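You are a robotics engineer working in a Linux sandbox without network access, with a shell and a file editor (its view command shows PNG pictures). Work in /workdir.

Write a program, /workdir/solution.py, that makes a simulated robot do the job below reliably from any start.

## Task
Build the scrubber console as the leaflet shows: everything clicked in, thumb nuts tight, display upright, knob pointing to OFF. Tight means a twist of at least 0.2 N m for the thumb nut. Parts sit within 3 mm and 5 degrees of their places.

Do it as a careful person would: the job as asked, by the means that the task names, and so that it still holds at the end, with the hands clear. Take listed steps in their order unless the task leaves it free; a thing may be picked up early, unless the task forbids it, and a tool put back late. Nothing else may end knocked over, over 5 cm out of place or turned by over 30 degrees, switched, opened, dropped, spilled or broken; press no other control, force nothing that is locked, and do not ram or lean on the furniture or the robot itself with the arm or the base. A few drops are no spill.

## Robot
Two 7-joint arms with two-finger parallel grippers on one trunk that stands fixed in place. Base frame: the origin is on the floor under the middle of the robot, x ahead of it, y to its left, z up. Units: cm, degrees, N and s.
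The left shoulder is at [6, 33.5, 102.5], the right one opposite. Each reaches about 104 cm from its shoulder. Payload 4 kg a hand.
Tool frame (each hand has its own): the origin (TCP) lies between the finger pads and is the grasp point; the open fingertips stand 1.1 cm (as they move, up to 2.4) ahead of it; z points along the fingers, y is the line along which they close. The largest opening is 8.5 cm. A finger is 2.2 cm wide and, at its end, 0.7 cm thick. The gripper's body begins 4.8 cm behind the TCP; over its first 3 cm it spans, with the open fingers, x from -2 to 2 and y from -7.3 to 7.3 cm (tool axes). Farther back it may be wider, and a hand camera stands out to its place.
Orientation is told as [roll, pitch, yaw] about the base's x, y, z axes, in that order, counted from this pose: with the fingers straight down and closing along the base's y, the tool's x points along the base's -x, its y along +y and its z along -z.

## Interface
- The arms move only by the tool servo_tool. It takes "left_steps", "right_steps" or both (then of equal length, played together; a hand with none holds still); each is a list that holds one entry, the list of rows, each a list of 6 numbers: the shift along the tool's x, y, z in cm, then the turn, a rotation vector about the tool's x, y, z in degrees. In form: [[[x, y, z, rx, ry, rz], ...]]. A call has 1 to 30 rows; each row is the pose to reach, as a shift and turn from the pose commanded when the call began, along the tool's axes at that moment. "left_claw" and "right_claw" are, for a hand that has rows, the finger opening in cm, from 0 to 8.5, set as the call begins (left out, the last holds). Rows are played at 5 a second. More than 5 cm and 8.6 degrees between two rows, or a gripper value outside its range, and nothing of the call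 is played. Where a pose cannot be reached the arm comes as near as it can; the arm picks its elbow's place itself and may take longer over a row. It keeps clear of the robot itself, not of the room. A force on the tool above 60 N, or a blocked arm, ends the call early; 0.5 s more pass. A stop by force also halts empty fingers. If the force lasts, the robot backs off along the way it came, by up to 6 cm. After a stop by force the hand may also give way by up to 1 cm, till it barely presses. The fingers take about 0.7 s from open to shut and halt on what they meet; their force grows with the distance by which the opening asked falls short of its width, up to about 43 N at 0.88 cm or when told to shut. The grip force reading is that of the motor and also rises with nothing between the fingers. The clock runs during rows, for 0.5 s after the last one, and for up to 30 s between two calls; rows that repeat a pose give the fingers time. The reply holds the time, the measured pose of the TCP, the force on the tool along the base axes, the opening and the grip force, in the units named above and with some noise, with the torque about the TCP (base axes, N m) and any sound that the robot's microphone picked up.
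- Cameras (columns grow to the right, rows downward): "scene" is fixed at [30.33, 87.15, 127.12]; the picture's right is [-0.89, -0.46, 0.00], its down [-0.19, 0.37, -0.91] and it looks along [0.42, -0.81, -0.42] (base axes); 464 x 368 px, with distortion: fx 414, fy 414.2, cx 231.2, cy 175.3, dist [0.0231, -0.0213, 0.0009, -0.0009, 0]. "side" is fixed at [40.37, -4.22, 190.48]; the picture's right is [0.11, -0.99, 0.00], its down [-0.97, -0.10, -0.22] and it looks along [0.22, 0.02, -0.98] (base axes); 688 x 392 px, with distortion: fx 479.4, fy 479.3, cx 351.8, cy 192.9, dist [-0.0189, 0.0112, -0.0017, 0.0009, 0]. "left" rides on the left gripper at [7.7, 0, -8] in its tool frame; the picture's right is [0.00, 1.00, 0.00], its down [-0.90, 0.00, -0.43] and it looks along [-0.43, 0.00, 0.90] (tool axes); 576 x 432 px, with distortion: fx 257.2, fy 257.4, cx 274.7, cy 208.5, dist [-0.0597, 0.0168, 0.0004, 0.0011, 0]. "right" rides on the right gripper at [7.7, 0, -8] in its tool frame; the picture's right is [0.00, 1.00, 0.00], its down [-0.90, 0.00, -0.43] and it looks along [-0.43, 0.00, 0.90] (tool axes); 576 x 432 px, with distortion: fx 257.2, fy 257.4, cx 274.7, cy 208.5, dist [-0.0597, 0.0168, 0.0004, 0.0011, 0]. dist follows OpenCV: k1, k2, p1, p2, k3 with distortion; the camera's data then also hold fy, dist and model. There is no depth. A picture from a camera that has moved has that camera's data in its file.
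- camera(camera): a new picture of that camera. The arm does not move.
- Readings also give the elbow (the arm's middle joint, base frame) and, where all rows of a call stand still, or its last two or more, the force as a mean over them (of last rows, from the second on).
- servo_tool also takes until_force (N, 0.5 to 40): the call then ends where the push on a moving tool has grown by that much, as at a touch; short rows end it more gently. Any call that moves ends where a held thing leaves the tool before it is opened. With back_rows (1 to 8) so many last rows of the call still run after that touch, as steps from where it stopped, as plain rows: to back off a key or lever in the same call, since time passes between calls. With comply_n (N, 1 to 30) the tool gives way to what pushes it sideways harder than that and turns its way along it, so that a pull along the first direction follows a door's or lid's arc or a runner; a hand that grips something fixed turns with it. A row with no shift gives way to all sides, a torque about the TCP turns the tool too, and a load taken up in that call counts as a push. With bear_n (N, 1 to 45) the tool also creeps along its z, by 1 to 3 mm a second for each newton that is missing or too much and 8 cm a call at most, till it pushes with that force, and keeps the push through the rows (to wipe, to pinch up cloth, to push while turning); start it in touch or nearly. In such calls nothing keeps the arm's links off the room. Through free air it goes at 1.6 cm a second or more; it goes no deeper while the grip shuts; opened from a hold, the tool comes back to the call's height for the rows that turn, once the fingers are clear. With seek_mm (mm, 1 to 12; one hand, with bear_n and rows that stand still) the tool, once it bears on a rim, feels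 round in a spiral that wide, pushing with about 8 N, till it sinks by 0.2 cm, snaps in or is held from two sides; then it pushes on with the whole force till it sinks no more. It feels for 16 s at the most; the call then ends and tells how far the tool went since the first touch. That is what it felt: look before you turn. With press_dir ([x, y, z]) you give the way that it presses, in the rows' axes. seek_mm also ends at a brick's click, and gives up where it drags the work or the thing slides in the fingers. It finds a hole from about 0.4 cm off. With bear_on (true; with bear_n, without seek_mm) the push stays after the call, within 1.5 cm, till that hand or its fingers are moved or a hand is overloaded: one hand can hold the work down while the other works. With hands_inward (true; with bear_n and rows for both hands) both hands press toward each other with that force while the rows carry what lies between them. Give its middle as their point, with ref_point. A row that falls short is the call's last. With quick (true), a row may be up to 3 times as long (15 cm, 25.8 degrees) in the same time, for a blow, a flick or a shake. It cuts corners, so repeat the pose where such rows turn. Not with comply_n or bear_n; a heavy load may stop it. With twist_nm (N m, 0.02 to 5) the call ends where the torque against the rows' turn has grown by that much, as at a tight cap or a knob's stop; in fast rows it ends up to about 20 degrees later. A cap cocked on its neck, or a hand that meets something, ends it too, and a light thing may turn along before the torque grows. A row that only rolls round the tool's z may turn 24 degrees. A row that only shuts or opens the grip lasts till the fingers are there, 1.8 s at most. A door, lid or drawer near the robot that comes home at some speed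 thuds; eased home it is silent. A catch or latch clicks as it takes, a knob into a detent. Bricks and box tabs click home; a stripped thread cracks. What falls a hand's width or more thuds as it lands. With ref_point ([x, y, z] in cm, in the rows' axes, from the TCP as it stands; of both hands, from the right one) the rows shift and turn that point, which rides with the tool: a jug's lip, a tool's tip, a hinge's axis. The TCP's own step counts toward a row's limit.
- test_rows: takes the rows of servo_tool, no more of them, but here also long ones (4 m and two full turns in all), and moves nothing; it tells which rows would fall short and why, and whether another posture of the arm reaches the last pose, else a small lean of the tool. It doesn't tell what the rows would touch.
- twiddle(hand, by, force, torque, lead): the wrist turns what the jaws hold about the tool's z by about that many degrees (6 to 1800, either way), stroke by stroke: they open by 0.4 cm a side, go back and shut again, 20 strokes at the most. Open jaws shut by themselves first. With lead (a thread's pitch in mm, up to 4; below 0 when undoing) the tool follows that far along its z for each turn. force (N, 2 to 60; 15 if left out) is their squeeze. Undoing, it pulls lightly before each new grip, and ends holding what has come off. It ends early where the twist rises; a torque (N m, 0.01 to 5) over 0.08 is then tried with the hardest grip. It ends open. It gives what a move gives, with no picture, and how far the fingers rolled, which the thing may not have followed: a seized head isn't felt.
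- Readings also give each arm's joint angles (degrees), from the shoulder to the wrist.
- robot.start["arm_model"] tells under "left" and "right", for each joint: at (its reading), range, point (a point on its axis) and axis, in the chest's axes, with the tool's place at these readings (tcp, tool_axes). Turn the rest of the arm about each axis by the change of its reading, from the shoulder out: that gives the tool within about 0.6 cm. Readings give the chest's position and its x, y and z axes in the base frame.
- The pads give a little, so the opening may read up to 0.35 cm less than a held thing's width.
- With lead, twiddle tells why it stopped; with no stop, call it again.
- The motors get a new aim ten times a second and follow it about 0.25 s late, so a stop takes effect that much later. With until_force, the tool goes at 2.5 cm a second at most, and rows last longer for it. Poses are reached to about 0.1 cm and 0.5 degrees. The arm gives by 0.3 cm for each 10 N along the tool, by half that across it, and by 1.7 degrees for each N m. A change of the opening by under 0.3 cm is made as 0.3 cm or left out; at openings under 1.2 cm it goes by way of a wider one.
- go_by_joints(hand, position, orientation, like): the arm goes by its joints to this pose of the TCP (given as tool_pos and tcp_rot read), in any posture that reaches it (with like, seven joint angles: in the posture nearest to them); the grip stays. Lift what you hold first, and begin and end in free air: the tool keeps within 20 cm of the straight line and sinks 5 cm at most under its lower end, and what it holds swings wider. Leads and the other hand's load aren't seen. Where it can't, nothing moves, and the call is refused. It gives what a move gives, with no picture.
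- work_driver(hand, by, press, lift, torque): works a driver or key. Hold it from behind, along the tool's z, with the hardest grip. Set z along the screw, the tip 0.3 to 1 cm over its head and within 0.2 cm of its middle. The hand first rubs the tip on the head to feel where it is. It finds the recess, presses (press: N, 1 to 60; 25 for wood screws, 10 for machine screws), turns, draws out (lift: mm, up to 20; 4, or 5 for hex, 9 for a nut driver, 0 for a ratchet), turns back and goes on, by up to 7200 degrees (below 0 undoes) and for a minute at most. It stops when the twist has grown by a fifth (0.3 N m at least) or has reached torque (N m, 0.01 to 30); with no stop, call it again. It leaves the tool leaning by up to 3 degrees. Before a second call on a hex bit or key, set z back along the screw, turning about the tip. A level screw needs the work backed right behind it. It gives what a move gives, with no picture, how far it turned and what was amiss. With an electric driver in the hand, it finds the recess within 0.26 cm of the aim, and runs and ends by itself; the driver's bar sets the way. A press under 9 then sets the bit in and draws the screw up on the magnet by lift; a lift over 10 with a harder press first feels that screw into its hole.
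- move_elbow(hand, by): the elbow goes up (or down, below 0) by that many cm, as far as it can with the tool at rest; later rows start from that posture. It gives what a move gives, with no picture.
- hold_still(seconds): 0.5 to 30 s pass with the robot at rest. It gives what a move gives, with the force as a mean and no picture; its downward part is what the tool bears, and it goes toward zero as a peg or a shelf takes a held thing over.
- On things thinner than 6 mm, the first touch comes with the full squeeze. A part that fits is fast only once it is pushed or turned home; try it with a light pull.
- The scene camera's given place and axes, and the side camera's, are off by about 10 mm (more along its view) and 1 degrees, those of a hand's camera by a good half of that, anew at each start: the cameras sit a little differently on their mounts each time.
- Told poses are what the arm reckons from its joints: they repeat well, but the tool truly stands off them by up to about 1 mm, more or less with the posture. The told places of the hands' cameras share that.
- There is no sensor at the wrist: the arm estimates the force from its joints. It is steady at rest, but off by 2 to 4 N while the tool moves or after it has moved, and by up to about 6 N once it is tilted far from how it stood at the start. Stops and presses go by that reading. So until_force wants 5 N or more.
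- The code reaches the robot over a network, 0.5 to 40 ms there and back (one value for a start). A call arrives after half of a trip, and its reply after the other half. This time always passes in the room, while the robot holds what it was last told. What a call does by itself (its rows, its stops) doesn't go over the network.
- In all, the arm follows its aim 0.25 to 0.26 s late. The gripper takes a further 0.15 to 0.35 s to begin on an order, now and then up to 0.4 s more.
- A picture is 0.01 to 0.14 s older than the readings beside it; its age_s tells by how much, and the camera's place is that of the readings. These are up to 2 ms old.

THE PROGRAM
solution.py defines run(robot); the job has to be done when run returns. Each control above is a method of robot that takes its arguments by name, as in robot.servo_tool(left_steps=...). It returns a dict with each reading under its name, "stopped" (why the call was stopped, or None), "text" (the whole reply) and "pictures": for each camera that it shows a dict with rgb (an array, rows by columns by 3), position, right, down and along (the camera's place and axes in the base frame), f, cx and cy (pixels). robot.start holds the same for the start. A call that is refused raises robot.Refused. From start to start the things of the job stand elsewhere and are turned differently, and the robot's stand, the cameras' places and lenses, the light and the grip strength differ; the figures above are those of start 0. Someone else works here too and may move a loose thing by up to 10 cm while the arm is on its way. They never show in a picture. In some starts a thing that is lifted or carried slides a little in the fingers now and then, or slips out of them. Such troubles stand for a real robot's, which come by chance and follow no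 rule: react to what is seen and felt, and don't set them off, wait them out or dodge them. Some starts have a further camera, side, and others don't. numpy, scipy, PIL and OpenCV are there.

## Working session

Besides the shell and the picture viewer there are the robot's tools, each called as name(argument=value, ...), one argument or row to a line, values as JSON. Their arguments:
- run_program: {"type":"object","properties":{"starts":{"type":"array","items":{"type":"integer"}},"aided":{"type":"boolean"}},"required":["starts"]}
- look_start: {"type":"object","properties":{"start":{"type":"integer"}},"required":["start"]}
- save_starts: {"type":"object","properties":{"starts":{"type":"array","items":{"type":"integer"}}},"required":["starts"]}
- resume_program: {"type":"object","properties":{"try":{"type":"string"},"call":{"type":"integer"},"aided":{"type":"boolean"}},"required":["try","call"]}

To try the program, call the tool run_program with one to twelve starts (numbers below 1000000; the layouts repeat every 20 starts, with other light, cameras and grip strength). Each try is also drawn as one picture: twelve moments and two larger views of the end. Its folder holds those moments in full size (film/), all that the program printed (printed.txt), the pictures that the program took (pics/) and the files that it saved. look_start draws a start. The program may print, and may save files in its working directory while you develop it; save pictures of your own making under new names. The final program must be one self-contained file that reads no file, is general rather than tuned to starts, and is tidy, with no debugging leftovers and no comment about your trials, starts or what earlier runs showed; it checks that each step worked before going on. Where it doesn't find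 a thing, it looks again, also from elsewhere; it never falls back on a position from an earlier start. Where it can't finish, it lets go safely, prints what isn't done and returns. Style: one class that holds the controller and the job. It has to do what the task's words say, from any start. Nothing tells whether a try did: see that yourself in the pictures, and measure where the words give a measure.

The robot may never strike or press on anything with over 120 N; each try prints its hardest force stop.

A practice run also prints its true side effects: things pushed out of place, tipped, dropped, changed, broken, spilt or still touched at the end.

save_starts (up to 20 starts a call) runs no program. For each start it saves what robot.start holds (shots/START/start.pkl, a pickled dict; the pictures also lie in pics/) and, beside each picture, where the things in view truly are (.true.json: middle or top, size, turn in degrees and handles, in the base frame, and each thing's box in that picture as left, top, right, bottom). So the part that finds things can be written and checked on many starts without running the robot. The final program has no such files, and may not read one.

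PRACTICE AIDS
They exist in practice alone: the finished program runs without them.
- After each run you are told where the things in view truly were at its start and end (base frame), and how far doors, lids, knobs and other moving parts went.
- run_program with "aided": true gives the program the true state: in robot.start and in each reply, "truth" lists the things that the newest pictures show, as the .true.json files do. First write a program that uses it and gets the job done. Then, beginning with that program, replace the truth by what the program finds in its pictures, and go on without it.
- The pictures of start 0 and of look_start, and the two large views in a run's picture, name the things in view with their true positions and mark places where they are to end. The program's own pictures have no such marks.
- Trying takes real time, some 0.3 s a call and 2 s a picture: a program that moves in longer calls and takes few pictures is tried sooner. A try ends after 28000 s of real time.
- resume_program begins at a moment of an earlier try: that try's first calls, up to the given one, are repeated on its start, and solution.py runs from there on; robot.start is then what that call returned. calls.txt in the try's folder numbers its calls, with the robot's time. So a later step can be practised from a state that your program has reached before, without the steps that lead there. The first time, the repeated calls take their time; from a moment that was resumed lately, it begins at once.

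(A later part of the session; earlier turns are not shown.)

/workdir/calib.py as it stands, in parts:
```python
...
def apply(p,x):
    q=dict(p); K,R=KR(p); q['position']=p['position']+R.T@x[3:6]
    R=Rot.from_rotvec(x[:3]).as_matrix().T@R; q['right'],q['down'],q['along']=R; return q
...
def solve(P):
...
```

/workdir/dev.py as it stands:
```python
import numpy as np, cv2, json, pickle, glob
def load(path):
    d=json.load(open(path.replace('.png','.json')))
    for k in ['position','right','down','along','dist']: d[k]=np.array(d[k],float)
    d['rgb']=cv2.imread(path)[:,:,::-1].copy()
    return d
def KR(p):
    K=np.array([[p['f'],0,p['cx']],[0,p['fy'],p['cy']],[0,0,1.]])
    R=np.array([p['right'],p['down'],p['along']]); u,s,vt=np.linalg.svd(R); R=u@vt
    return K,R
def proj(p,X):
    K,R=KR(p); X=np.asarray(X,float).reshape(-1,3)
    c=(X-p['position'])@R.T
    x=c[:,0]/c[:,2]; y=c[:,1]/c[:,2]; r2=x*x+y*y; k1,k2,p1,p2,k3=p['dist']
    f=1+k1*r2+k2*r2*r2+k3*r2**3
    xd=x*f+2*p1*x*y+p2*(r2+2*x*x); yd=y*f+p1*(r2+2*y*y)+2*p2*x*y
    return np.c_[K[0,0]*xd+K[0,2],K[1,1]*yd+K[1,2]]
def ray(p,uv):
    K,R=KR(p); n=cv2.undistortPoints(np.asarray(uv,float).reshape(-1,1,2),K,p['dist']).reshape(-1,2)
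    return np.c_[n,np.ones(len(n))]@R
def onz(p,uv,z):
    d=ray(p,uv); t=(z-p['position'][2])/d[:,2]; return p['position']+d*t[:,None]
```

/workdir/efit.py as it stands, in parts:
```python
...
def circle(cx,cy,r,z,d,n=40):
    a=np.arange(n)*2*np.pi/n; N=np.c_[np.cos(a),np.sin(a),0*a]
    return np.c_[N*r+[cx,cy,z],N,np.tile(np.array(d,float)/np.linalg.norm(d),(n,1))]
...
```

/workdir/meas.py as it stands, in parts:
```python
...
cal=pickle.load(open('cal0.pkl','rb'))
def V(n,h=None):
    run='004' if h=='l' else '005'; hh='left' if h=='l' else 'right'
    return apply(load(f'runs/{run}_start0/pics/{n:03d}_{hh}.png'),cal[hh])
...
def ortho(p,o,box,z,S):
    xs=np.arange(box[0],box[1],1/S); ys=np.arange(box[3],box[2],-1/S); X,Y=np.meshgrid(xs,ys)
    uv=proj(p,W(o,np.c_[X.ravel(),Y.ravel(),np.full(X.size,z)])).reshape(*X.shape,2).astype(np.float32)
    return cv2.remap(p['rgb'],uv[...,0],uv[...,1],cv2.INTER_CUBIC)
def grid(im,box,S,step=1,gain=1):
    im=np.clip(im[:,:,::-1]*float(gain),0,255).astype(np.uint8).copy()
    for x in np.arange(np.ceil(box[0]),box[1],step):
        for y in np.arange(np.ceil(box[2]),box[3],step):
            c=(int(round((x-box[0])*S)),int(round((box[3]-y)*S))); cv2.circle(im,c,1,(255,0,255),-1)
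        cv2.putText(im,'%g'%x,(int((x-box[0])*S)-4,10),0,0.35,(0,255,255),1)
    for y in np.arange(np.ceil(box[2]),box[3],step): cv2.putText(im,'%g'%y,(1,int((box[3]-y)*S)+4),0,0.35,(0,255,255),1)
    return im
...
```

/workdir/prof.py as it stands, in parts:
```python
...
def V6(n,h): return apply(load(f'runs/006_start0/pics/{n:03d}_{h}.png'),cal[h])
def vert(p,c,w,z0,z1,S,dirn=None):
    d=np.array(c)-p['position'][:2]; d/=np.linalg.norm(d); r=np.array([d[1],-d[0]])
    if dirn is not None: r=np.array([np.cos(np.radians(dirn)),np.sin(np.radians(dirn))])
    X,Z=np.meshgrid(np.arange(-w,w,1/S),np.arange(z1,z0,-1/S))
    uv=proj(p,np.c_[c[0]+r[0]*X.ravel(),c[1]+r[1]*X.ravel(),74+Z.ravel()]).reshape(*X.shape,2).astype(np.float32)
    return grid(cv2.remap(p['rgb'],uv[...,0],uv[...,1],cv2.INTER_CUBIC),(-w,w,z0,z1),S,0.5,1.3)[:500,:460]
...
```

```bash
cd /workdir; python3 - <<'EOF'
from dev import *
rows=[]
for r in ['007_start1']+[f'008_start{s}' for s in (9,12,13,18,26,37)]:
    row=[]
    for h in ('left','right'):
        fs=sorted(glob.glob(f'runs/{r}/pics/*_{h}.png'))[8:]
        for f in fs:
            p=load(f)
            if p['position'][2]>93.5: continue
            im=p['rgb'].astype(float); a=im[:250].reshape(-1,3)
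            g=a[(a[:,1]>1.12*a[:,0])&(a[:,1]>1.03*a[:,2])&(a[:,1]<1.7*a[:,0])&(a[:,1]>70)]
            t=np.median(g,0); im=np.clip(im*np.array([125,160,138])/t,0,255).astype(np.uint8)
            u,v=proj(p,[p['position'][0]+.5,p['position'][1],76])[0].astype(int)
            row.append(cv2.resize(im[v-42:v+42,u-42:u+42,::-1],(130,130),interpolation=cv2.INTER_CUBIC))
        print(r,h,t,p['f'],p['cx'],p['cy'],p['dist'],p['rgb'].shape)
    rows.append(np.hstack(row))
cv2.imwrite('v/a.png',np.vstack(rows))
EOF
```

```text
007_start1 left [143. 184. 168.] 257.2 274.7 208.5 [-0.0597  0.0168  0.0004  0.0011  0.    ] (432, 576, 3)
007_start1 right [135. 171. 157.] 257.2 274.7 208.5 [-0.0597  0.0168  0.0004  0.0011  0.    ] (432, 576, 3)
008_start9 left [128. 161. 144.] 257.2 274.7 208.5 [-0.0597  0.0168  0.0004  0.0011  0.    ] (432, 576, 3)
008_start9 right [154. 188. 163.] 257.2 274.7 208.5 [-0.0597  0.0168  0.0004  0.0011  0.    ] (432, 576, 3)
008_start12 left [142. 172. 154.] 257.2 274.7 208.5 [-0.0597  0.0168  0.0004  0.0011  0.    ] (432, 576, 3)
008_start12 right [151. 182. 163.] 257.2 274.7 208.5 [-0.0597  0.0168  0.0004  0.0011  0.    ] (432, 576, 3)
008_start13 left [153. 191. 172.] 257.2 274.7 208.5 [-0.0597  0.0168  0.0004  0.0011  0.    ] (432, 576, 3)
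008_start13 right [139. 171. 153.] 257.2 274.7 208.5 [-0.0597  0.0168  0.0004  0.0011  0.    ] (432, 576, 3)
008_start18 left [129. 164. 149.] 257.2 274.7 208.5 [-0.0597  0.0168  0.0004  0.0011  0.    ] (432, 576, 3)
008_start18 right [135. 165. 146.] 257.2 274.7 208.5 [-0.0597  0.0168  0.0004  0.0011  0.    ] (432, 576, 3)
008_start26 left [126. 164. 151.] 257.2 274.7 208.5 [-0.0597  0.0168  0.0004  0.0011  0.    ] (432, 576, 3)
008_start26 right [144. 184. 164.] 257.2 274.7 208.5 [-0.0597  0.0168  0.0004  0.0011  0.    ] (432, 576, 3)
008_start37 left [128. 162. 147.] 257.2 274.7 208.5 [-0.0597  0.0168  0.0004  0.0011  0.    ] (432, 576, 3)
008_start37 right [127. 161. 146.] 257.2 274.7 208.5 [-0.0597  0.0168  0.0004  0.0011  0.    ] (432, 576, 3)
```

View /workdir/v/a.png

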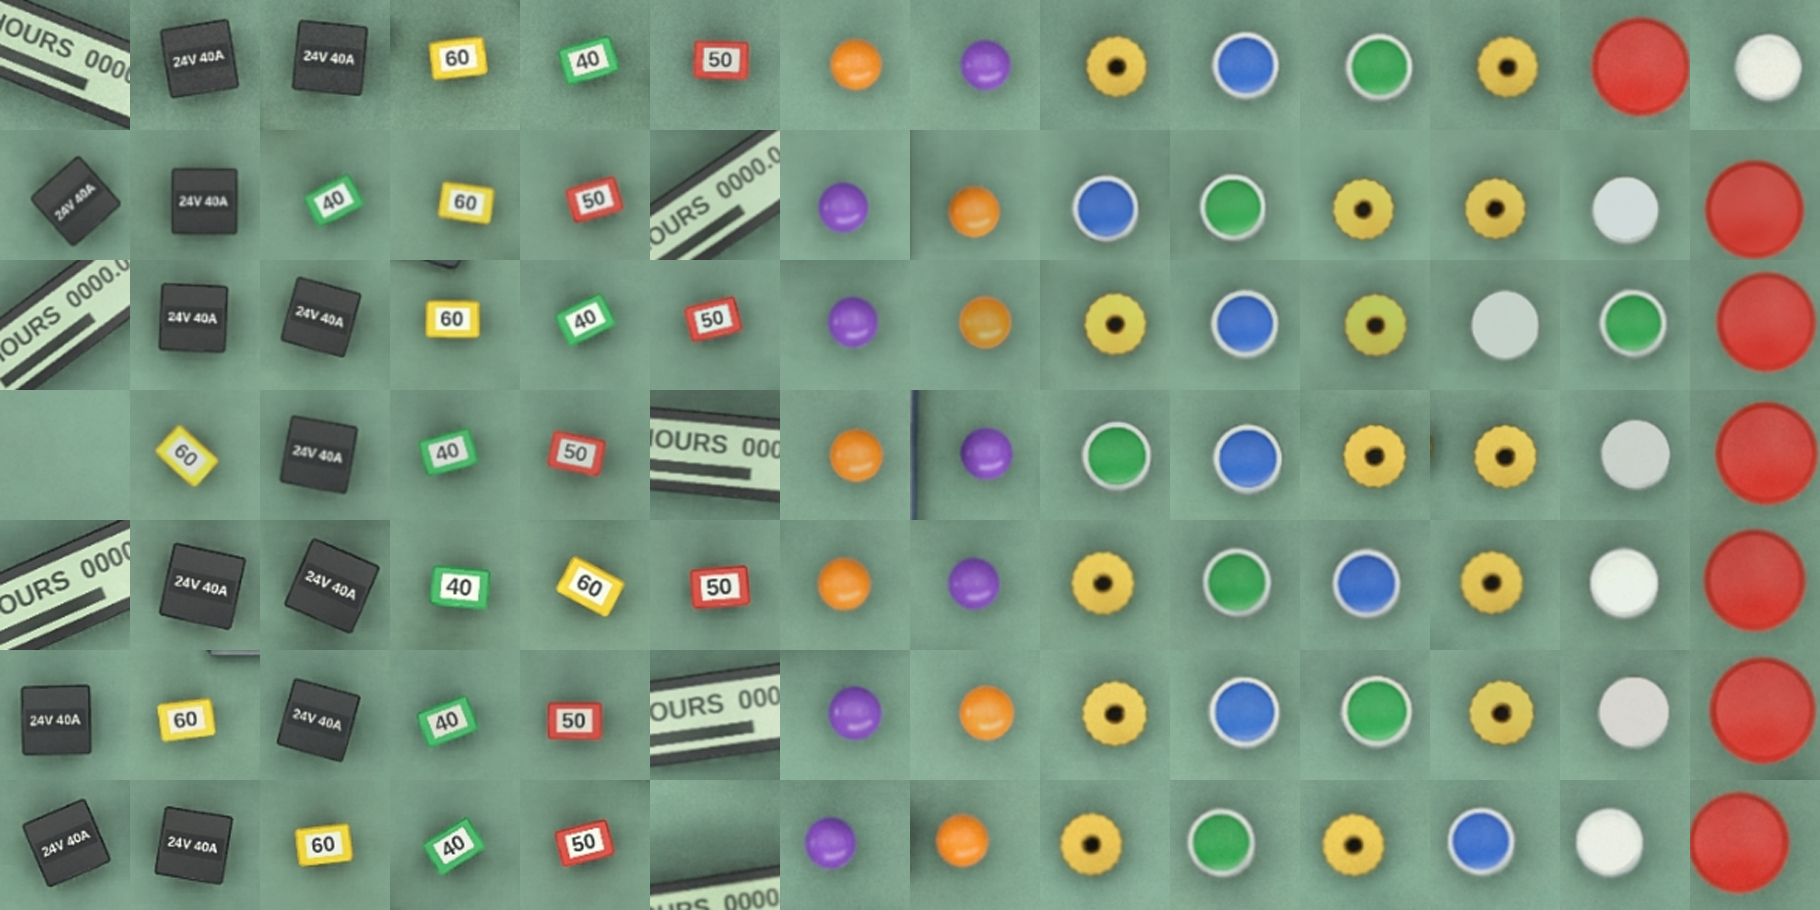

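```bash
cd /workdir; python3 - <<'EOF'
from meas import *
import prof
def red(p):
    a=p['rgb'].astype(int); m=((a[...,0]-a[...,1]>60)).astype(np.uint8)
    n,l,st,c=cv2.connectedComponentsWithStats(m); e=proj(p,[57,-48.5,76])[0]
    return c[1:][np.argmin(np.linalg.norm(c[1:]-e,axis=1))]
Ps=[V(56,'r'),V(59,'r'),prof.V6(20,'right')]
A=np.zeros((3,3));b=np.zeros(3)
for p in Ps:
    d=ray(p,red(p))[0]; d/=np.linalg.norm(d); Q=np.eye(3)-np.outer(d,d); A+=Q; b+=Q@p['position']
X=np.linalg.solve(A,b); print(X)
z=X[2]-74
K=(X[0],X[1],-90)
box=(-2.5,2.5,-2.5,2.5)
a=grid(ortho(V(56,'r'),K,box,z,100),box,100,.5)[:500,:500]
b=grid(ortho(V(57,'l'),(56.9,23.7,-105),box,2.5,100),box,100,.5)[:500,:500]
c=grid(ortho(V(62,'l'),(62.4,19.4,-74),box,2.6,100),box,100,.5)[:500,:500]
box=(-5.5,5.5,-2.5,2.5)
d=grid(ortho(V(67,'l'),(57,1.8,-76),box,2.0,100),box,100,.5)[:500,:1040]
e=prof.vert(prof.V6(20,'right'),(X[0]-.35,X[1]-.45),2.3,-.5,4.5,100)
cv2.imwrite('v/a.png',np.vstack([np.hstack([a,b,c]),np.hstack([d,e])]))
EOF
```

```text
[ 60.01835424 -48.42383875  79.10784584]
```

View /workdir/v/a.png

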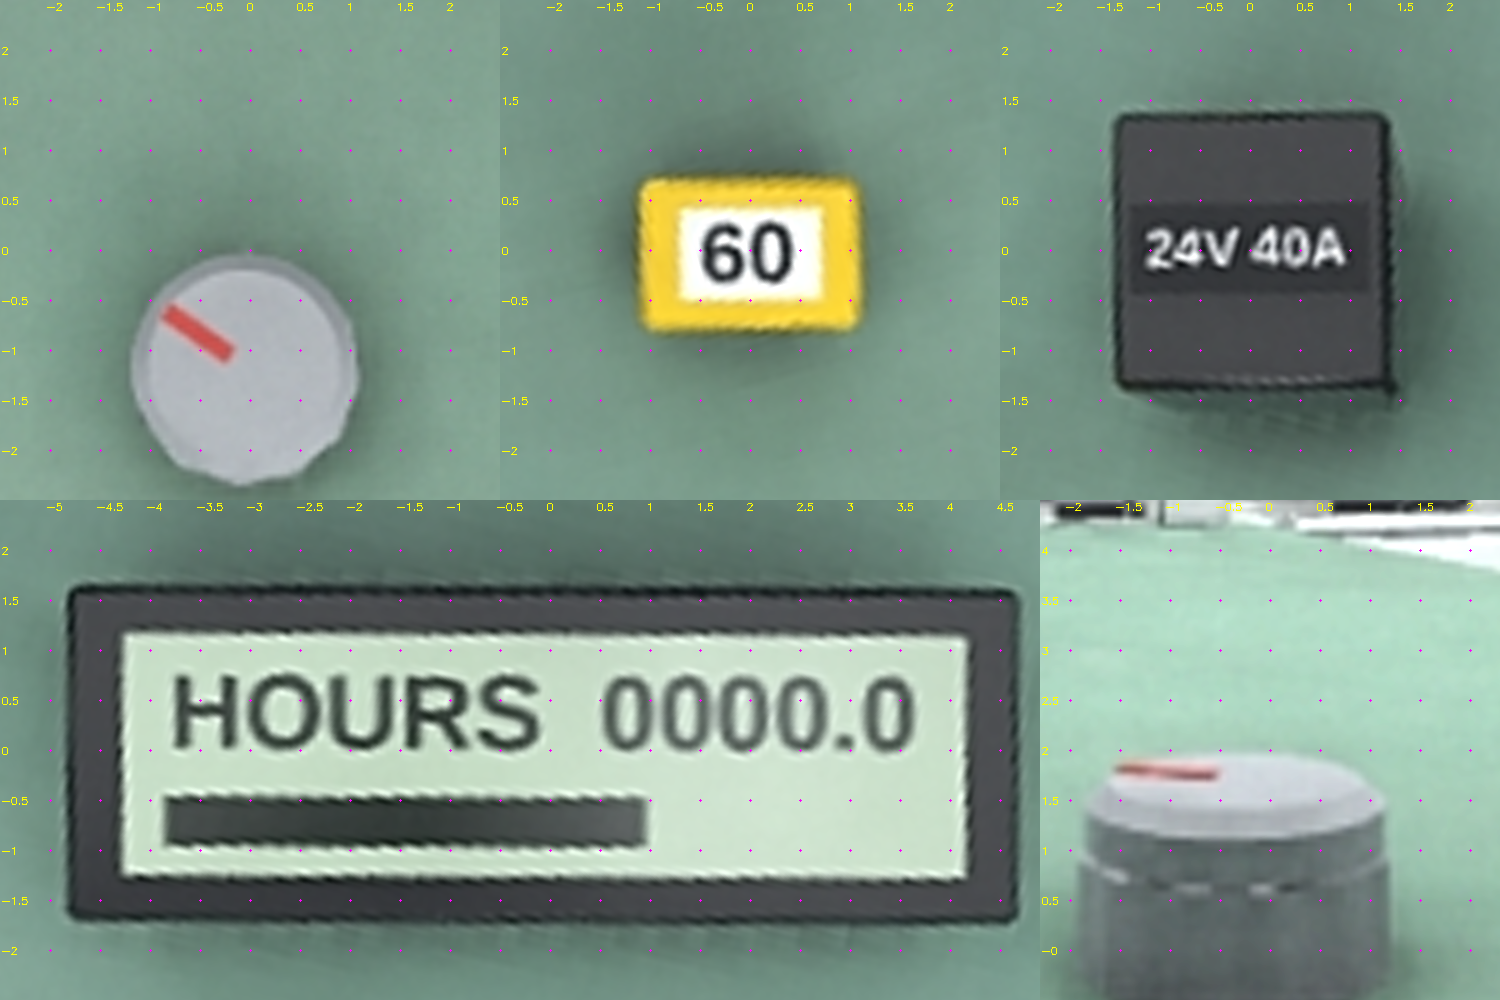

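```bash
cd /workdir; python3 - <<'EOF'
from meas import *
import prof
def red(p):
    a=p['rgb'].astype(int); m=((a[...,0]-a[...,1]>60)).astype(np.uint8)
    n,l,st,c=cv2.connectedComponentsWithStats(m); e=proj(p,[58.8,-48.5,76])[0]
    return c[1:][np.argmin(np.linalg.norm(c[1:]-e,axis=1))]
Ps=[V(56,'r'),V(59,'r'),apply(load('runs/003_start0/pics/034_right.png'),cal['right'])]
A=np.zeros((3,3));b=np.zeros(3)
for p in Ps:
    d=ray(p,red(p))[0]; d/=np.linalg.norm(d); Q=np.eye(3)-np.outer(d,d); A+=Q; b+=Q@p['position']
X=np.linalg.solve(A,b); print(X,[ (proj(p,X)[0]-red(p)).round(1) for p in Ps])
z=X[2]-74
K=(X[0]-.37,X[1]-.56,-90+56)
box=(-2.5,2.5,-2.5,2.5)
a=grid(ortho(V(56,'r'),K,box,z,100),box,100,.5)[:500,:500]
e=prof.vert(prof.V6(20,'right'),K[:2],2.3,-.5,4.5,100)
cv2.imwrite('v/a.png',np.hstack([a,e]))
EOF
```

```text
[ 59.56264577 -47.70621546  75.91753958] [array([0.6, 0.1]), array([0.7, 0.4]), array([1.3, 0.4])]
```

View /workdir/v/a.png

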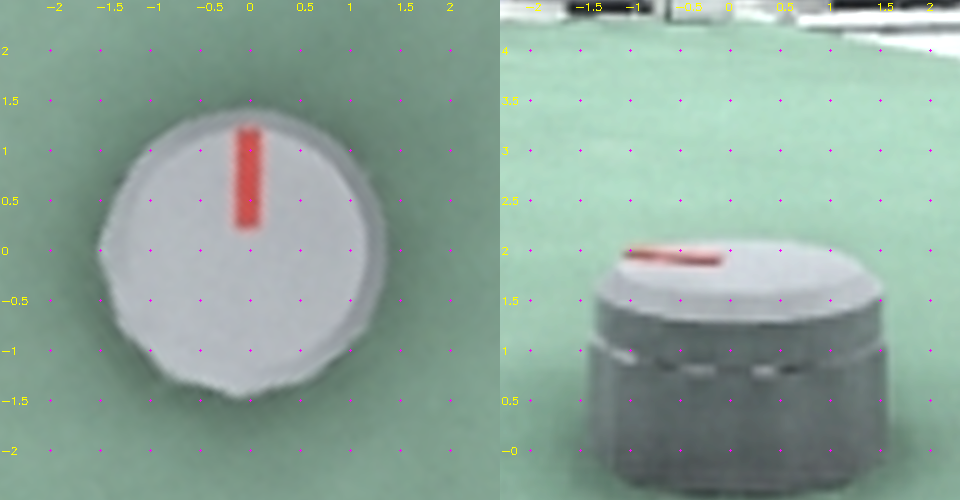

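```bash
cd /workdir; mkdir -p src; cat > src/a_models.py <<'EOF'
"""Builds the scrubber console in the order of its leaflet.

Everything is found with the hand cameras, by fitting simple solid models to the pictures.
Units are cm, degrees and N. A pose is a 4 x 4 matrix. A part's own frame has its origin in the
middle of its foot and z up; on the finished console x runs to the reader's right and y away.
"""
from types import SimpleNamespace as Record

import cv2
import numpy as np
from scipy.spatial.transform import Rotation

# ---------------------------------------------------------------- the parts

BENCH_Z = 74.0
COLOURS = {
    'bench': (125, 160, 138), 'slate': (76, 81, 96), 'rim': (108, 117, 138), 'board': (66, 138, 86),
    'yellow': (245, 205, 50), 'brass': (228, 190, 82), 'red': (205, 58, 52), 'green': (55, 160, 78),
    'blue': (62, 106, 205), 'purple': (135, 70, 195), 'orange': (240, 142, 48),
    'white': (228, 230, 228), 'grey': (176, 180, 190), 'black': (58, 59, 61), 'dark': (28, 30, 28),
    'screen': (202, 226, 196), 'cream': (215, 212, 195), 'chrome': (205, 210, 208),
}


def disc(r, x=0.0, y=0.0):
    """A circle, as points with their outward normals."""
    a = np.linspace(0, 2 * np.pi, 16 if r < 0.5 else 32, endpoint=False)
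    normals = np.c_[np.cos(a), np.sin(a)]
    points = normals * r + (x, y)
    return Record(centre=np.array([x, y]), corners=points, points=points, normals=normals)


def oblong(w, h, x=0.0, y=0.0):
    """A rectangle, as its corners and as points along its sides with their outward normals."""
    half = np.array([w, h]) / 2
    points, normals = [], []
    for n in np.array([(1, 0), (0, 1), (-1, 0), (0, -1)]):
        along = np.array([-n[1], n[0]])
        span = abs(along @ half) - 0.22
        for t in np.linspace(-span, span, int(4 * span ** 0.7) + 3) if span > 0 else [0]:
            points.append(n * half + t * along + (x, y))
            normals.append(n)
    corners = half * [(1, 1), (-1, 1), (-1, -1), (1, -1)] + (x, y)
    return Record(centre=np.array([x, y]), corners=corners, points=np.array(points), normals=np.array(normals))


def block(outline, z0, z1, colour, taper=1.0, edges='top'):
    """A convex piece of a solid. Edges names the outlines that are sharp enough to measure by."""
    def lift(points, z, scale):
        return np.c_[outline.centre + (points - outline.centre) * scale, np.full(len(points), z)]
    levels = [level for word, level in (('top', (z1, taper)), ('foot', (z0, 1.0))) if word in edges]
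    return Record(foot=lift(outline.corners, z0, 1.0), top=lift(outline.corners, z1, taper), z0=z0, z1=z1,
                  colour=colour, points=[lift(outline.points, *level) for level in levels],
                  normals=[np.c_[outline.normals, np.zeros(len(outline.normals))] for _ in levels])


def decal(outline, z, colour, edges='top'):
    """A flat patch of colour on a solid's top."""
    return block(outline, z, z, colour, edges=edges)


def solid(colour, blocks, symmetry, **more):
    """Symmetry is the turn that leaves a part looking the same; it is 0 for a round part."""
    corners = np.vstack([np.r_[b.foot, b.top] for b in blocks])
    sharp = [(i, p, n) for i, b in enumerate(blocks) for p, n in zip(b.points, b.normals)]
    return Record(colour=colour, blocks=blocks, symmetry=symmetry, corners=corners,
                  size=np.ptp(corners, axis=0), radius=np.linalg.norm(corners[:, :2], axis=1).max(),
                  owner=np.concatenate([np.full(len(p), i) for i, p, _ in sharp]),
                  points=np.vstack([p for _, p, _ in sharp]), normals=np.vstack([n for _, _, n in sharp]), **more)


RIM_Z, BOSS_Z, STUD_TOP, PLATE = 5.9, 1.9, 7.5, 0.6
STUDS = ((-11.3, 0.8), (11.3, 0.8))
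SOCKETS = ((-5.4, 2.1), (-5.4, -2.1))
HOLDERS = {'yellow': (5.0, -3.1), 'red': (5.0, 0.0), 'green': (5.0, 3.1)}
LENS_HOLES = {'purple': (8.0, 5.4), 'orange': (-8.0, 5.4)}
BUTTON_HOLES = {'white': (4.6, -4.5), 'blue': (-4.6, -4.5), 'green': (-9.2, -4.5)}
WINDOW, SHAFT, COLLAR = (0.0, 5.0), (9.2, -4.5), (0.0, -0.8)


def make_solids():
    bosses = ((-3, 0), (4, 0), (-7.8, 4), (7.8, -4))
    housing = [block(oblong(26, 16), 0, RIM_Z, 'rim'), decal(oblong(25.2, 15.2), RIM_Z, 'slate')]
    housing += [decal(disc(0.6, *at), BOSS_Z, 'rim') for at in bosses]

    board = [block(oblong(17.6, 10), 0, PLATE, 'board')]
    board += [decal(disc(0.37, *at), PLATE, 'dark') for at in ((7.8, 3.2), (-7.8, -4))]
    for at in SOCKETS:
        board += [block(oblong(3.5, 3.5, *at), PLATE, 1.2, 'cream'), decal(oblong(2.9, 2.9, *at), 1.2, 'board', '')]
    for colour, at in HOLDERS.items():
        board += [block(oblong(2.9, 2.2, *at), PLATE, 1.2, colour), decal(oblong(2.3, 1.6, *at), 1.2, 'board', '')]
    board += [block(oblong(3.42, 5), PLATE, 2.5, 'black', edges='')]
    board += [decal(oblong(0.22, 5, 0.534 * i), 2.5, 'white') for i in range(-3, 4)]

    fascia = [block(oblong(26, 16), 0, PLATE, 'slate'), decal(oblong(8.9, 2.7, *WINDOW), PLATE, 'bench', '')]
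    for holes, r in ((LENS_HOLES, 1.31), (BUTTON_HOLES, 1.71)):
        for colour, at in holes.items():
            fascia += [decal(disc(r, *at), PLATE, colour), decal(disc(r - 0.25, *at), PLATE, 'slate')]
    fascia += [block(disc(0.9, *SHAFT), PLATE, 0.78, 'grey'), block(disc(2.1, *COLLAR), PLATE, 1.7, 'yellow'),
               decal(disc(1.13, *COLLAR), 1.7, 'dark')]

    solids = {
        'housing': solid('slate', housing, 360),
        'board': solid('board', board, 360),
        'fascia': solid('slate', fascia, 360),
        'relay': solid('black', [block(oblong(2.8, 2.8), 0, 2.6, 'black', edges='top foot'),
                                 decal(oblong(2.0, 0.4), 2.6, 'grey', '')], 180),
        'nut': solid('brass', [block(disc(0.75), 0, 0.4, 'brass', edges=''),
                               block(disc(1.32), 0.4, 1.5, 'brass', edges='top foot'),
                               decal(disc(0.34), 1.5, 'dark')], 0),
        'display': solid('screen', [block(oblong(8.8, 2.6), 0, 1.2, 'black', edges='foot'),
                                    block(oblong(9.6, 3.4), 1.2, 2.0, 'black'),
                                    decal(oblong(8.46, 2.46), 2.0, 'screen'),
                                    decal(oblong(4.84, 0.5, -1.37, -0.66), 2.0, 'black')], 360),
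        'knob': solid('grey', [block(disc(1.47), 0, 1.6, 'grey', edges='top'),
                               block(disc(1.45), 1.6, 1.85, 'grey', taper=0.85, edges=''),
                               decal(oblong(0.26, 1.0, 0, 0.75), 1.85, 'red')], 360),
        'stop button': solid('red', [block(disc(1.1), 0, 2.0, 'black', edges='foot'),
                                     block(disc(1.45), 2.0, 2.5, 'black', edges=''),
                                     block(disc(1.9), 2.5, 3.6, 'red', edges='top foot'),
                                     block(disc(1.9), 3.6, 4.05, 'red', taper=0.84, edges='')], 0),
    }
    for colour in HOLDERS:
        solids[colour + ' fuse'] = solid(colour, [block(oblong(2.2, 1.5), 0, 2.5, colour, edges='top foot'),
                                                  decal(oblong(1.44, 0.94), 2.5, 'white'),
                                                  decal(oblong(0.8, 0.5), 2.5, 'grey', '')], 180)
    for colour in LENS_HOLES:
        solids[colour + ' lens'] = solid(colour, [block(disc(0.8), 0, 1.2, 'black', edges='foot'),
                                                  block(disc(1.05), 1.2, 1.55, 'chrome', edges=''),
                                                  block(disc(1.05), 1.55, 2.05, colour, edges='top foot'),
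                                                  block(disc(1.05), 2.05, 2.65, colour, taper=0.5, edges='')], 0)
    for colour in BUTTON_HOLES:
        solids[colour + ' button'] = solid(colour, [block(disc(1.1), 0, 1.2, 'black', edges='foot'),
                                                    block(disc(1.45), 1.2, 2.05, 'chrome'),
                                                    block(disc(1.15), 2.05, 2.45, colour)], 0)
    return solids


SOLIDS = make_solids()

EOF
cat > src/b_vision.py <<'EOF'

# ---------------------------------------------------------------- poses

def pose(position=(0, 0, 0), turn=(0, 0, 0)):
    """A pose from a position and a rotation vector in degrees."""
    result = np.eye(4)
    result[:3, :3] = Rotation.from_rotvec(turn, degrees=True).as_matrix()
    result[:3, 3] = position
    return result


def shifted(frame, shift):
    """The pose moved along the base axes."""
    return pose(shift) @ frame


def carry(frame, points):
    return np.asarray(points, float) @ frame[:3, :3].T + frame[:3, 3]


def inverse(frame):
    return np.linalg.inv(frame)


def turn_of(frame):
    return Rotation.from_matrix(frame[:3, :3]).as_rotvec(degrees=True)


def yaw_of(frame):
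    return np.degrees(np.arctan2(frame[1, 0], frame[0, 0]))


def lean_of(frame):
    return np.degrees(np.arccos(np.clip(frame[2, 2], -1, 1)))


def wrap(angle, period=360):
    return (angle + period / 2) % period - period / 2


# ---------------------------------------------------------------- pictures

def make_view(picture, correction):
    """A picture with its camera's pose, its colours scaled so that the bench has its usual one."""
    told = np.eye(4)
    told[:3, :3] = Rotation.from_matrix(np.array([picture[k] for k in ('right', 'down', 'along')]).T).as_matrix()
    told[:3, 3] = picture['position']
    rgb = picture['rgb'].astype(np.float32)
    r, g, b = rgb[::3, ::3].reshape(-1, 3).T
    bench = (g > 1.12 * r) & (g < 1.5 * r) & (g > 1.03 * b) & (g > 90)
    if bench.mean() > 0.03:
        rgb *= np.array(COLOURS['bench'], np.float32) / [np.median(c[bench]) for c in (r, g, b)]
    lens = np.array([[picture['f'], 0, picture['cx']], [0, picture.get('fy', picture['f']), picture['cy']], [0, 0, 1]])
    return Record(rgb=cv2.GaussianBlur(rgb, (0, 0), 0.6), told=told, frame=told @ correction, lens=lens,
                  dist=np.array(picture.get('dist', np.zeros(5)), float), shape=rgb.shape[:2],
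                  hidden=np.zeros(rgb.shape[:2], np.uint8), misfits={})


def project(view, points, frame=None):
    """The pixels of points given in the base frame, as seen from the view's pose or another."""
    frame = view.frame if frame is None else frame
    local = (np.reshape(points, (-1, 3)) - frame[:3, 3]) @ frame[:3, :3]
    x, y = np.clip(local[:, :2] / np.maximum(local[:, 2:], 0.5), -3, 3).T
    k1, k2, p1, p2, k3 = view.dist
    r2 = np.minimum(x * x + y * y, 3)
    gain = 1 + r2 * (k1 + r2 * (k2 + r2 * k3))
    bent = np.c_[x * gain + 2 * p1 * x * y + p2 * (r2 + 2 * x * x), y * gain + p1 * (r2 + 2 * y * y) + 2 * p2 * x * y]
    return bent * np.diag(view.lens)[:2] + view.lens[:2, 2]


def back_project(view, pixel, z):
    """The point at height z that a pixel shows."""
    x, y = cv2.undistortPoints(np.array([[pixel]], float), view.lens, view.dist)[0, 0]
    ray = view.frame[:3, :3] @ (x, y, 1)
    return view.frame[:3, 3] + ray * (z - view.frame[2, 3]) / min(ray[2], -0.05)


def pixels_per_cm(view, point):
    return view.lens[0, 0] / max(carry(inverse(view.frame), point)[2], 3)


def misfit(view, colour):
    """How far each pixel is from a colour under any usual shading: 0 fits, 1 is another colour."""
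    if colour not in view.misfits:
        tint = np.array(COLOURS[colour], np.float32)
        low, high = {'bench': (0.55, 1.15), 'white': (0.85, 1.3), 'screen': (0.85, 1.3), 'chrome': (0.45, 1.3),
                     'dark': (0.0, 2.2), 'black': (0.3, 1.5), 'slate': (0.55, 1.5), 'rim': (0.45, 1.2),
                     'grey': (0.55, 1.12)}.get(colour, (0.5, 1.25))
        shade = np.clip(view.rgb @ (tint / (tint @ tint)), low, high)
        off = np.linalg.norm(view.rgb - shade[..., None] * tint, axis=2)
        room = np.linalg.norm(view.rgb, axis=2) * (0.09 if colour == 'bench' else 0.2) + 6
        view.misfits[colour] = np.minimum(off / room, 1)
    return view.misfits[colour]


def fill(image, pixels, value):
    cv2.fillConvexPoly(image, cv2.convexHull(np.round(pixels * 16).astype(np.int32)), int(value), shift=4)


def draw(view, shape, frame, corner=(0, 0), size=None, zoom=1.0):
    """A picture of a solid: 0 beside it, 2 i + 1 on the side of its block i and 2 i + 2 on the top."""
    image = np.zeros(view.shape if size is None else size, np.uint8)
    eye = carry(inverse(frame), view.frame[:3, 3])
    order = list(enumerate(shape.blocks))
    for i, b in order if eye[2] > shape.size[2] / 2 else order[::-1]:
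        pixels = (project(view, carry(frame, np.r_[b.foot, b.top])) - corner) * zoom
        if b.z1 > b.z0:
            fill(image, pixels, 2 * i + 1)
        if eye[2] > b.z1:
            fill(image, pixels[len(b.foot):], 2 * i + 2)
    return image


def cut(image, corner, size):
    """A part of an image, with zeros where it reaches over the border."""
    move = np.float32([[1, 0, -corner[0]], [0, 1, -corner[1]]])
    return cv2.warpAffine(image, move, (int(size[1]), int(size[0])), flags=cv2.INTER_NEAREST)


def grow(mask, by):
    return cv2.dilate(mask.astype(np.uint8), cv2.getStructuringElement(cv2.MORPH_ELLIPSE, (2 * int(by) + 1,) * 2)) > 0


def match(view, shape, frames, behind, leeway):
    """The best of the given poses of a solid, each also tried shifted sideways by up to leeway.

    Behind is each pixel's misfit to what would be seen without the solid. The result tells the
    pose, the area that it explains, and the shares that fit, that lie clear around it and are seen.
    """
    seen = (view.hidden == 0).astype(np.float32)
    gains = {c: (behind - misfit(view, c)) * seen for c in {b.colour for b in shape.blocks}}
    middle = carry(frames[0], (0, 0, shape.size[2] / 2))
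    scale = pixels_per_cm(view, middle)
    step = max(1, int(shape.radius * scale / 40))
    pad = int(leeway * scale / step) + 1
    outline = np.vstack([project(view, carry(f, shape.corners[::3])) for f in frames])
    corner = np.floor(outline.min(0)).astype(int) - 8
    size = (np.ceil(outline.max(0) + 8 - corner)[::-1] // step + 1).astype(int)
    if max(size) > 400:
        return None
    wide = (size + 2 * pad) * step

    def window(image):
        return cv2.resize(cut(image, corner - pad * step, wide), tuple(wide[::-1] // step),
                          interpolation=cv2.INTER_AREA)
    gains = {c: window(g) for c, g in gains.items()}
    best = None
    for frame in frames:
        image = draw(view, shape, frame, corner + (step - 1) / 2, size, 1 / step)
        total = 0
        for colour, gain in gains.items():
            of_colour = np.array([0] + [b.colour == colour for b in shape.blocks for _ in 'st'], np.float32)
            total = total + cv2.matchTemplate(gain, of_colour[image], cv2.TM_CCORR)
        _, top, _, at = cv2.minMaxLoc(total)
        if best is None or top > best[0]:
            best = top, at, frame, image > 0
    top, (u, v), frame, body = best
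    seen, clear = (window(a)[v:v + size[0], u:u + size[1]] for a in (seen, (1 - behind) * seen))
    halo = grow(body, 0.45 * scale / step + 1) & ~grow(body, 0.1 * scale / step + 1)
    middle = carry(frame, (0, 0, shape.size[2] / 2))
    shift = back_project(view, project(view, middle)[0] + (np.array([u, v]) - pad) * step, middle[2]) - middle
    return Record(frame=shifted(frame, shift), area=top * (step / scale) ** 2, fit=top / max(seen[body].sum(), 1),
                  clear=clear[halo].sum() / max(seen[halo].sum(), 1), seen=seen[body].sum() / max(body.sum(), 1))


def patches(view, shape, behind, z):
    """Points at height z where enough of a solid's main colour is seen to be that solid."""
    mask = (misfit(view, shape.colour) < behind - 0.3) & (view.hidden == 0)
    width = np.sqrt(shape.size[0] * shape.size[1]) * view.lens[0, 0] / max(view.frame[2, 3] - z, 8)
    step = max(1, int(width / 10))
    share = cv2.resize(mask.astype(np.float32), None, fx=1 / step, fy=1 / step, interpolation=cv2.INTER_AREA)
    share = cv2.GaussianBlur(share, (0, 0), 0.4 * width / step, borderType=cv2.BORDER_CONSTANT)
    peaks = (share == cv2.dilate(share, np.ones((5, 5)))) & (share > 0.1)
    return [back_project(view, (np.array([u, v]) + 0.5) * step, z) for v, u in np.argwhere(peaks)]


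def find_edges(view, shape, frame, camera, reach):
    """For each sharp edge point of a solid that is in sight, where the picture shows that edge."""
    view = Record(**{**vars(view), 'frame': camera})
    points = carry(frame, shape.points)
    at = project(view, points)
    along = project(view, points + 0.01 * np.cross((0, 0, 1), shape.normals) @ frame[:3, :3].T) - at
    normal = along[:, ::-1] * (1, -1) / (np.linalg.norm(along, axis=1, keepdims=True) + 1e-9)
    normal *= np.sign(np.sum((project(view, points + 0.01 * shape.normals @ frame[:3, :3].T) - at) * normal, 1))[:, None]

    def sample(image, offsets, way=cv2.INTER_NEAREST, zoom=1, border=0):
        where = ((at[:, None] + np.asarray(offsets)[None, :, None] * normal[:, None]) * zoom).astype(np.float32)
        return cv2.remap(image, where[..., 0], where[..., 1], way, borderValue=border)
    inner, outer = sample(draw(view, shape, frame, size=np.array(view.shape) * 2, zoom=2), (-1, 1), zoom=2).T.astype(int)
    visible = ((inner - 1) // 2 == shape.owner) & (outer < inner)
    visible &= sample(view.hidden, (-2, 0, 2), border=1).max(1) == 0

    offsets = np.arange(-reach - 1, reach + 1.01, 0.25)
    profile = sample(view.rgb, offsets, cv2.INTER_CUBIC)
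    tints = np.array([(0, 0, 0)] + [np.array(COLOURS[b.colour]) * k for b in shape.blocks for k in (0.6, 1.0)])
    contrast = np.where(outer[:, None] > 0, tints[outer], profile[:, -4:].mean(1)) - tints[inner]
    visible &= np.linalg.norm(contrast, axis=1) > 25
    contrast /= np.linalg.norm(contrast, axis=1, keepdims=True) + 1e-9
    level = np.einsum('nsc,nc->ns', profile, contrast)
    slope, offsets = level[:, 4:] - level[:, :-4], offsets[2:-2]
    peak = (slope[:, 1:-1] >= slope[:, :-2]) & (slope[:, 1:-1] >= slope[:, 2:])
    k = np.argmax(peak * slope[:, 1:-1] * np.exp(-0.5 * (offsets[1:-1] / reach) ** 2), axis=1) + 1
    a, b, c = (slope[np.arange(len(k)), k + i] for i in (-1, 0, 1))
    found = visible & (b >= a) & (b >= c) & (b > 5)
    offset = offsets[k] + 0.125 * (a - c) / np.minimum(a - 2 * b + c, -1e-6)
    return Record(points=shape.points[found], pixels=(at + offset[:, None] * normal)[found], normals=normal[found],
                  expected=visible.sum())


def fit_edges(views, shape, place, spread, reaches):
    """Least squares fit of a solid's edges to some views.

    Place(x, view) gives the poses of the solid and the camera for the unknowns x, which are
    expected within spread of 0. Returns x and the share of the edges that lie where they should.
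    """
    spread = np.asarray(spread, float)
    x = np.zeros(len(spread))
    for reach in reaches:
        edges = [find_edges(view, shape, *place(x, view), reach) for view in views]

        def misses(at):
            rows = []
            for view, e in zip(views, edges):
                frame, camera = place(at, view)
                rows.append(np.sum((project(view, carry(frame, e.points), camera) - e.pixels) * e.normals, 1))
            return np.concatenate(rows)
        miss = misses(x)
        slopes = np.array([(misses(x + d) - miss) * 1e3 for d in np.diag(spread) * 1e-3]).T
        step = np.zeros(len(x))
        for width in (1.0, 0.6, 0.35, 0.25):
            weights = 1 / (1 + ((miss + slopes @ step) / (width * reach)) ** 2)
            weighted = slopes.T * weights
            step = -np.linalg.solve(weighted @ slopes + np.eye(len(x)), weighted @ miss + x / spread)
        x = x + step * spread
    return x, np.sum(abs(misses(x)) < 0.8) / max(sum(e.expected for e in edges), 12)


def refine(view, shape, frame, spread, reaches=(5, 3, 2, 1.5), axes=None):
    """A solid's pose corrected by its edges, within spread along and about its own or the given axes."""
    pivot = pose(carry(frame, (0, 0, shape.size[2])))
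    pivot[:3, :3] = (frame if axes is None else axes)[:3, :3]
    local = inverse(pivot) @ frame

    def place(x, seen):
        return pivot @ pose(x[:3], x[3:]) @ local, seen.frame
    x, share = fit_edges([view], shape, place, spread, reaches)
    return place(x, view)[0], share


def calibrate(views, housing, correction):
    """The camera's error on its mount and the housing's pose, from several views of the housing."""
    def place(x, view):
        return housing @ pose(x[6:9], x[9:]), view.told @ correction @ pose(x[:3], x[3:6])
    x, share = fit_edges(views, SOLIDS['housing'], place, [0.3] * 3 + [0.5] * 3 + [1, 1, 0.3, 0.03, 0.03, 2],
                         (7, 5, 3, 2, 1.5, 1.5))
    return correction @ pose(x[:3], x[3:6]), housing @ pose(x[6:9], x[9:]), share


# ---------------------------------------------------------------- the gripper

CAMERA_ON_TOOL = np.array([[0, -0.902, -0.432, 7.7], [1, 0, 0, 0], [0, -0.432, 0.902, -8.0], [0, 0, 0, 1]])
WRIST_BACK, ARM_LENGTH = 31.0, 73.5


def fingertip(width):
    """How far the fingertips stand ahead of the TCP at an opening."""
    return np.sqrt(5.68 ** 2 - (width / 2 - 0.544) ** 2) - 3.2


def gripper_boxes(width):
    """The gripper as convex pieces, each the corners of two rectangles in the tool's frame."""
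    tip, y = fingertip(width), width / 2
    finger = [(tip, 1.1, y, y + 0.75), (tip - 2.2, 1.1, y, y + 1.2), (tip - 3.8, 1.1, y, y + 2.0)]
    links = [(tip - 3.8, 2.0, y, y + 2.4), (tip - 5.0, 2.0, y, y + 3.2), (-8.0, 2.0, 0.5, 6.9)]
    pieces = [[(x * w, side * b, z) for z, w, *bounds in pair for x in (-1, 1) for b in bounds]
              for side in (-1, 1) for chain in (finger, links) for pair in zip(chain, chain[1:])]
    palm = [(x * w, b * h, z) for z, w, h in ((-4.8, 2.0, 2.0), (-8.0, 3.8, 3.8)) for x in (-1, 1) for b in (-1, 1)]
    return np.array(pieces + [palm])


def gripper_mask(view, width, margin):
    tool = view.told @ inverse(CAMERA_ON_TOOL)
    mask = np.zeros(view.shape, np.uint8)
    for piece in gripper_boxes(width):
        fill(mask, project(view, carry(tool, piece)), 1)
    return grow(mask, margin).astype(np.uint8)

EOF
cat > t_common.py <<'EOF'
import json,glob,re,sys,time
exec(open('/workdir/src/a_models.py').read()+open('/workdir/src/b_vision.py').read())
import dev
def truth(run):
    s=int(re.search(r'start(\d+)',run).group(1))%20; T={}
    for f in glob.glob(f'/workdir/shots/{s}/pics/*.true.json'):
        for t in json.load(open(f))['things']: T[tuple(t['centre'])]=t
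    return list(T.values())
def getview(f,corr=np.eye(4),w=8.5,margin=6):
    v=make_view(dev.load(f),corr); v.hidden=gripper_mask(v,w,margin); return v
def overlay(v,items,sc=1):
    im=np.clip(v.rgb,0,255).astype(np.uint8)[:,:,::-1].copy(); im=cv2.resize(im,None,fx=sc,fy=sc,interpolation=cv2.INTER_CUBIC)
    for c in cv2.findContours(cv2.resize(v.hidden,None,fx=sc,fy=sc),cv2.RETR_LIST,cv2.CHAIN_APPROX_NONE)[0]: cv2.polylines(im,[c],True,(255,255,0))
    for k,fr in items:
        e=find_edges(v,SOLIDS[k],fr,v.frame,1.5)
        for u in project(v,carry(fr,e.points)): cv2.circle(im,tuple(((u+.5)*sc-.5).round().astype(int)),max(1,sc//3),(255,0,255),-1)
    return im
RUNS=['runs/007_start1']+[f'runs/008_start{s}' for s in (9,12,13,18,26,37)]
EOF
cat > t_cal.py <<'EOF'
from t_common import *
import pickle
out={};ims=[]
for r in RUNS:
  for h in ('left','right'):
    t0=time.time()
    fs=sorted(glob.glob(f'{r}/pics/*_{h}.png'))[4:8]
    corr=np.eye(4); V=[]; H=None; sh=SOLIDS['housing']
    for f in fs:
        v=getview(f,corr,margin=20 if H is None else 12); bg=misfit(v,'bench')
        if H is None:
            c=[match(v,sh,[pose([*p[:2],BENCH_Z],(0,0,y)) for y in range(-135,-44,3)],bg,4) for p in patches(v,sh,bg,BENCH_Z+5)]
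            m=max((a for a in c if a),key=lambda a:a.area); H=m.frame
            H,s=refine(v,sh,H,(1,1,.5,.1,.1,2),(8,5,3,2))
            print(len(c),round(m.area),round(m.fit,2),round(m.clear,2),round(m.seen,2),H[:3,3].round(2),round(s,2),end=' | ')
        else:
            m=match(v,sh,[H],bg,2.5); G,s=refine(v,sh,m.frame,(1,1,.5,.5,.5,1),(8,5,3,2))
            print(round(s,2),end=' ')
            H0=H
        V.append(v)
        v.found=H if len(V)==1 else G
    # initial guess from per-view poses
    from scipy.optimize import least_squares
    C=sh.corners[:8]
    def res(x):
        return np.concatenate([(carry(v.told@pose(x[:3],x[3:6])@inverse(v.frame)@v.found,C)-carry(H@pose(x[6:9],x[9:]),C)).ravel() for v in V]+[x/np.array([.5]*3+[.7]*3+[1,1,.5,.03,.03,2])*.1])
    x=least_squares(res,np.zeros(12)).x
    corr,H,s=calibrate(V,H@pose(x[6:9],x[9:]),pose(x[:3],x[3:6]))
    print(r[5:],h,corr[:3,3].round(2),turn_of(corr).round(2),H[:3,3].round(3),yaw_of(H).round(2),round(lean_of(H),2),round(s,2),round(time.time()-t0,1))
    out[r,h]=(corr,H)
    if r==RUNS[1]:
        for f in fs: ims.append(overlay(getview(f,corr),[('housing',H)]))
pickle.dump(out,open('cals.pkl','wb'))
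cv2.imwrite('v/a.png',np.vstack([np.hstack(ims[:3]),np.hstack(ims[4:7])]))
EOF
python3 t_cal.py
```

```text
1 333 0.68 0.94 0.93 [ 7.623e+01 -7.000e-02  7.417e+01] 0.98 | 0.95 0.92 0.89 007_start1 left [-0.09  0.27  0.23] [ 0.14 -0.12  0.01] [7.5987e+01 3.8000e-02 7.3939e+01] -90.03 0.03 0.94 2.4
1 325 0.66 0.94 0.93 [76.04 -0.42 73.87] 0.93 | 0.96 0.92 0.93 007_start1 right [-0.55  0.02 -0.13] [-0.2   0.32 -0.05] [ 7.6007e+01 -8.0000e-03  7.3976e+01] -90.18 0.04 0.94 1.6
1 294 0.61 0.89 0.91 [75.87 -0.49 73.24] 0.93 | 0.98 0.92 0.94 008_start9 left [-0.03 -0.15 -0.72] [ 0.02 -0.78  0.14] [ 7.5971e+01 -6.2000e-02  7.3953e+01] -89.89 0.11 0.95 1.5
1 305 0.63 0.93 0.9 [75.34  0.16 73.81] 0.96 | 0.98 0.93 0.95 008_start9 right [ 0.08 -0.39 -0.2 ] [0.49 0.04 0.47] [ 7.5918e+01 -4.7000e-02  7.4034e+01] -90.11 0.06 0.95 1.6
1 314 0.64 0.96 0.93 [76.41  0.31 73.53] 0.98 | 0.96 0.96 0.92 008_start12 left [ 0.07  0.39 -0.46] [-0.36  0.18 -0.36] [75.895  0.077 73.941] -90.03 0.08 0.95 1.4
1 325 0.66 0.95 0.93 [75.96 -0.33 73.99] 0.97 | 0.98 0.92 0.95 008_start12 right [-0.14  0.27  0.  ] [ 0.55 -0.14 -0.49] [75.946 -0.095 74.013] -89.69 0.05 0.95 1.6
1 313 0.64 0.89 0.93 [76.1   0.3  73.93] 0.94 | 0.96 0.93 0.92 008_start13 left [ 0.56 -0.13 -0.12] [-0.56 -0.54  0.1 ] [ 7.6066e+01 -3.5000e-02  7.4000e+01] -90.01 0.1 0.94 1.4
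1 337 0.69 0.88 0.92 [75.9  -0.42 74.47] 0.96 | 0.97 0.95 0.93 008_start13 right [-0.16  0.07  0.34] [ 0.39 -0.47 -0.34] [ 7.6052e+01 -5.7000e-02  7.4148e+01] -89.76 0.05 0.95 1.6
1 340 0.69 0.6 0.93 [75.97 -0.16 75.05] 0.97 | 0.99 0.91 0.92 008_start18 left [-0.25 -0.05  1.11] [ 0.01  0.38 -0.6 ] [ 7.6006e+01 -4.3000e-02  7.3925e+01] -89.97 0.07 0.93 1.5
1 335 0.68 0.91 0.93 [76.16  0.08 74.42] 0.93 | 0.98 0.9 0.94 008_start18 right [-0.13  0.04  0.28] [-0.28  0.78 -0.97] [ 7.5945e+01 -6.5000e-02  7.4101e+01] -89.87 0.08 0.91 1.4
1 321 0.66 0.95 0.92 [75.84  0.36 74.03] 0.96 | 0.97 0.95 0.9 008_start26 left [ 0.38 -0.19 -0.09] [-0.17 -0.13  0.04] [7.6020e+01 5.3000e-02 7.4096e+01] -90.25 0.05 0.95 1.5
1 330 0.67 0.67 0.94 [75.99 -0.28 74.91] 0.96 | 0.98 0.92 0.94 008_start26 right [-0.35  0.19  0.83] [0.18 0.07 0.44] [7.5922e+01 3.1000e-02 7.4087e+01] -89.9 0.02 0.94 1.5
1 330 0.68 0.96 0.92 [76.03  0.19 73.86] 0.96 | 0.96 0.94 0.92 008_start37 left [-0.07  0.13 -0.04] [0.18 0.5  0.16] [7.5999e+01 1.8000e-02 7.3918e+01] -89.88 0.05 0.95 1.3
1 336 0.69 0.94 0.92 [76.27  0.49 74.22] 0.96 | 0.97 0.88 0.93 008_start37 right [0.66 0.19 0.1 ] [ 0.17 -0.19  0.15] [ 7.6043e+01 -5.0000e-02  7.4105e+01] -89.91 0.06 0.94 1.6
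```

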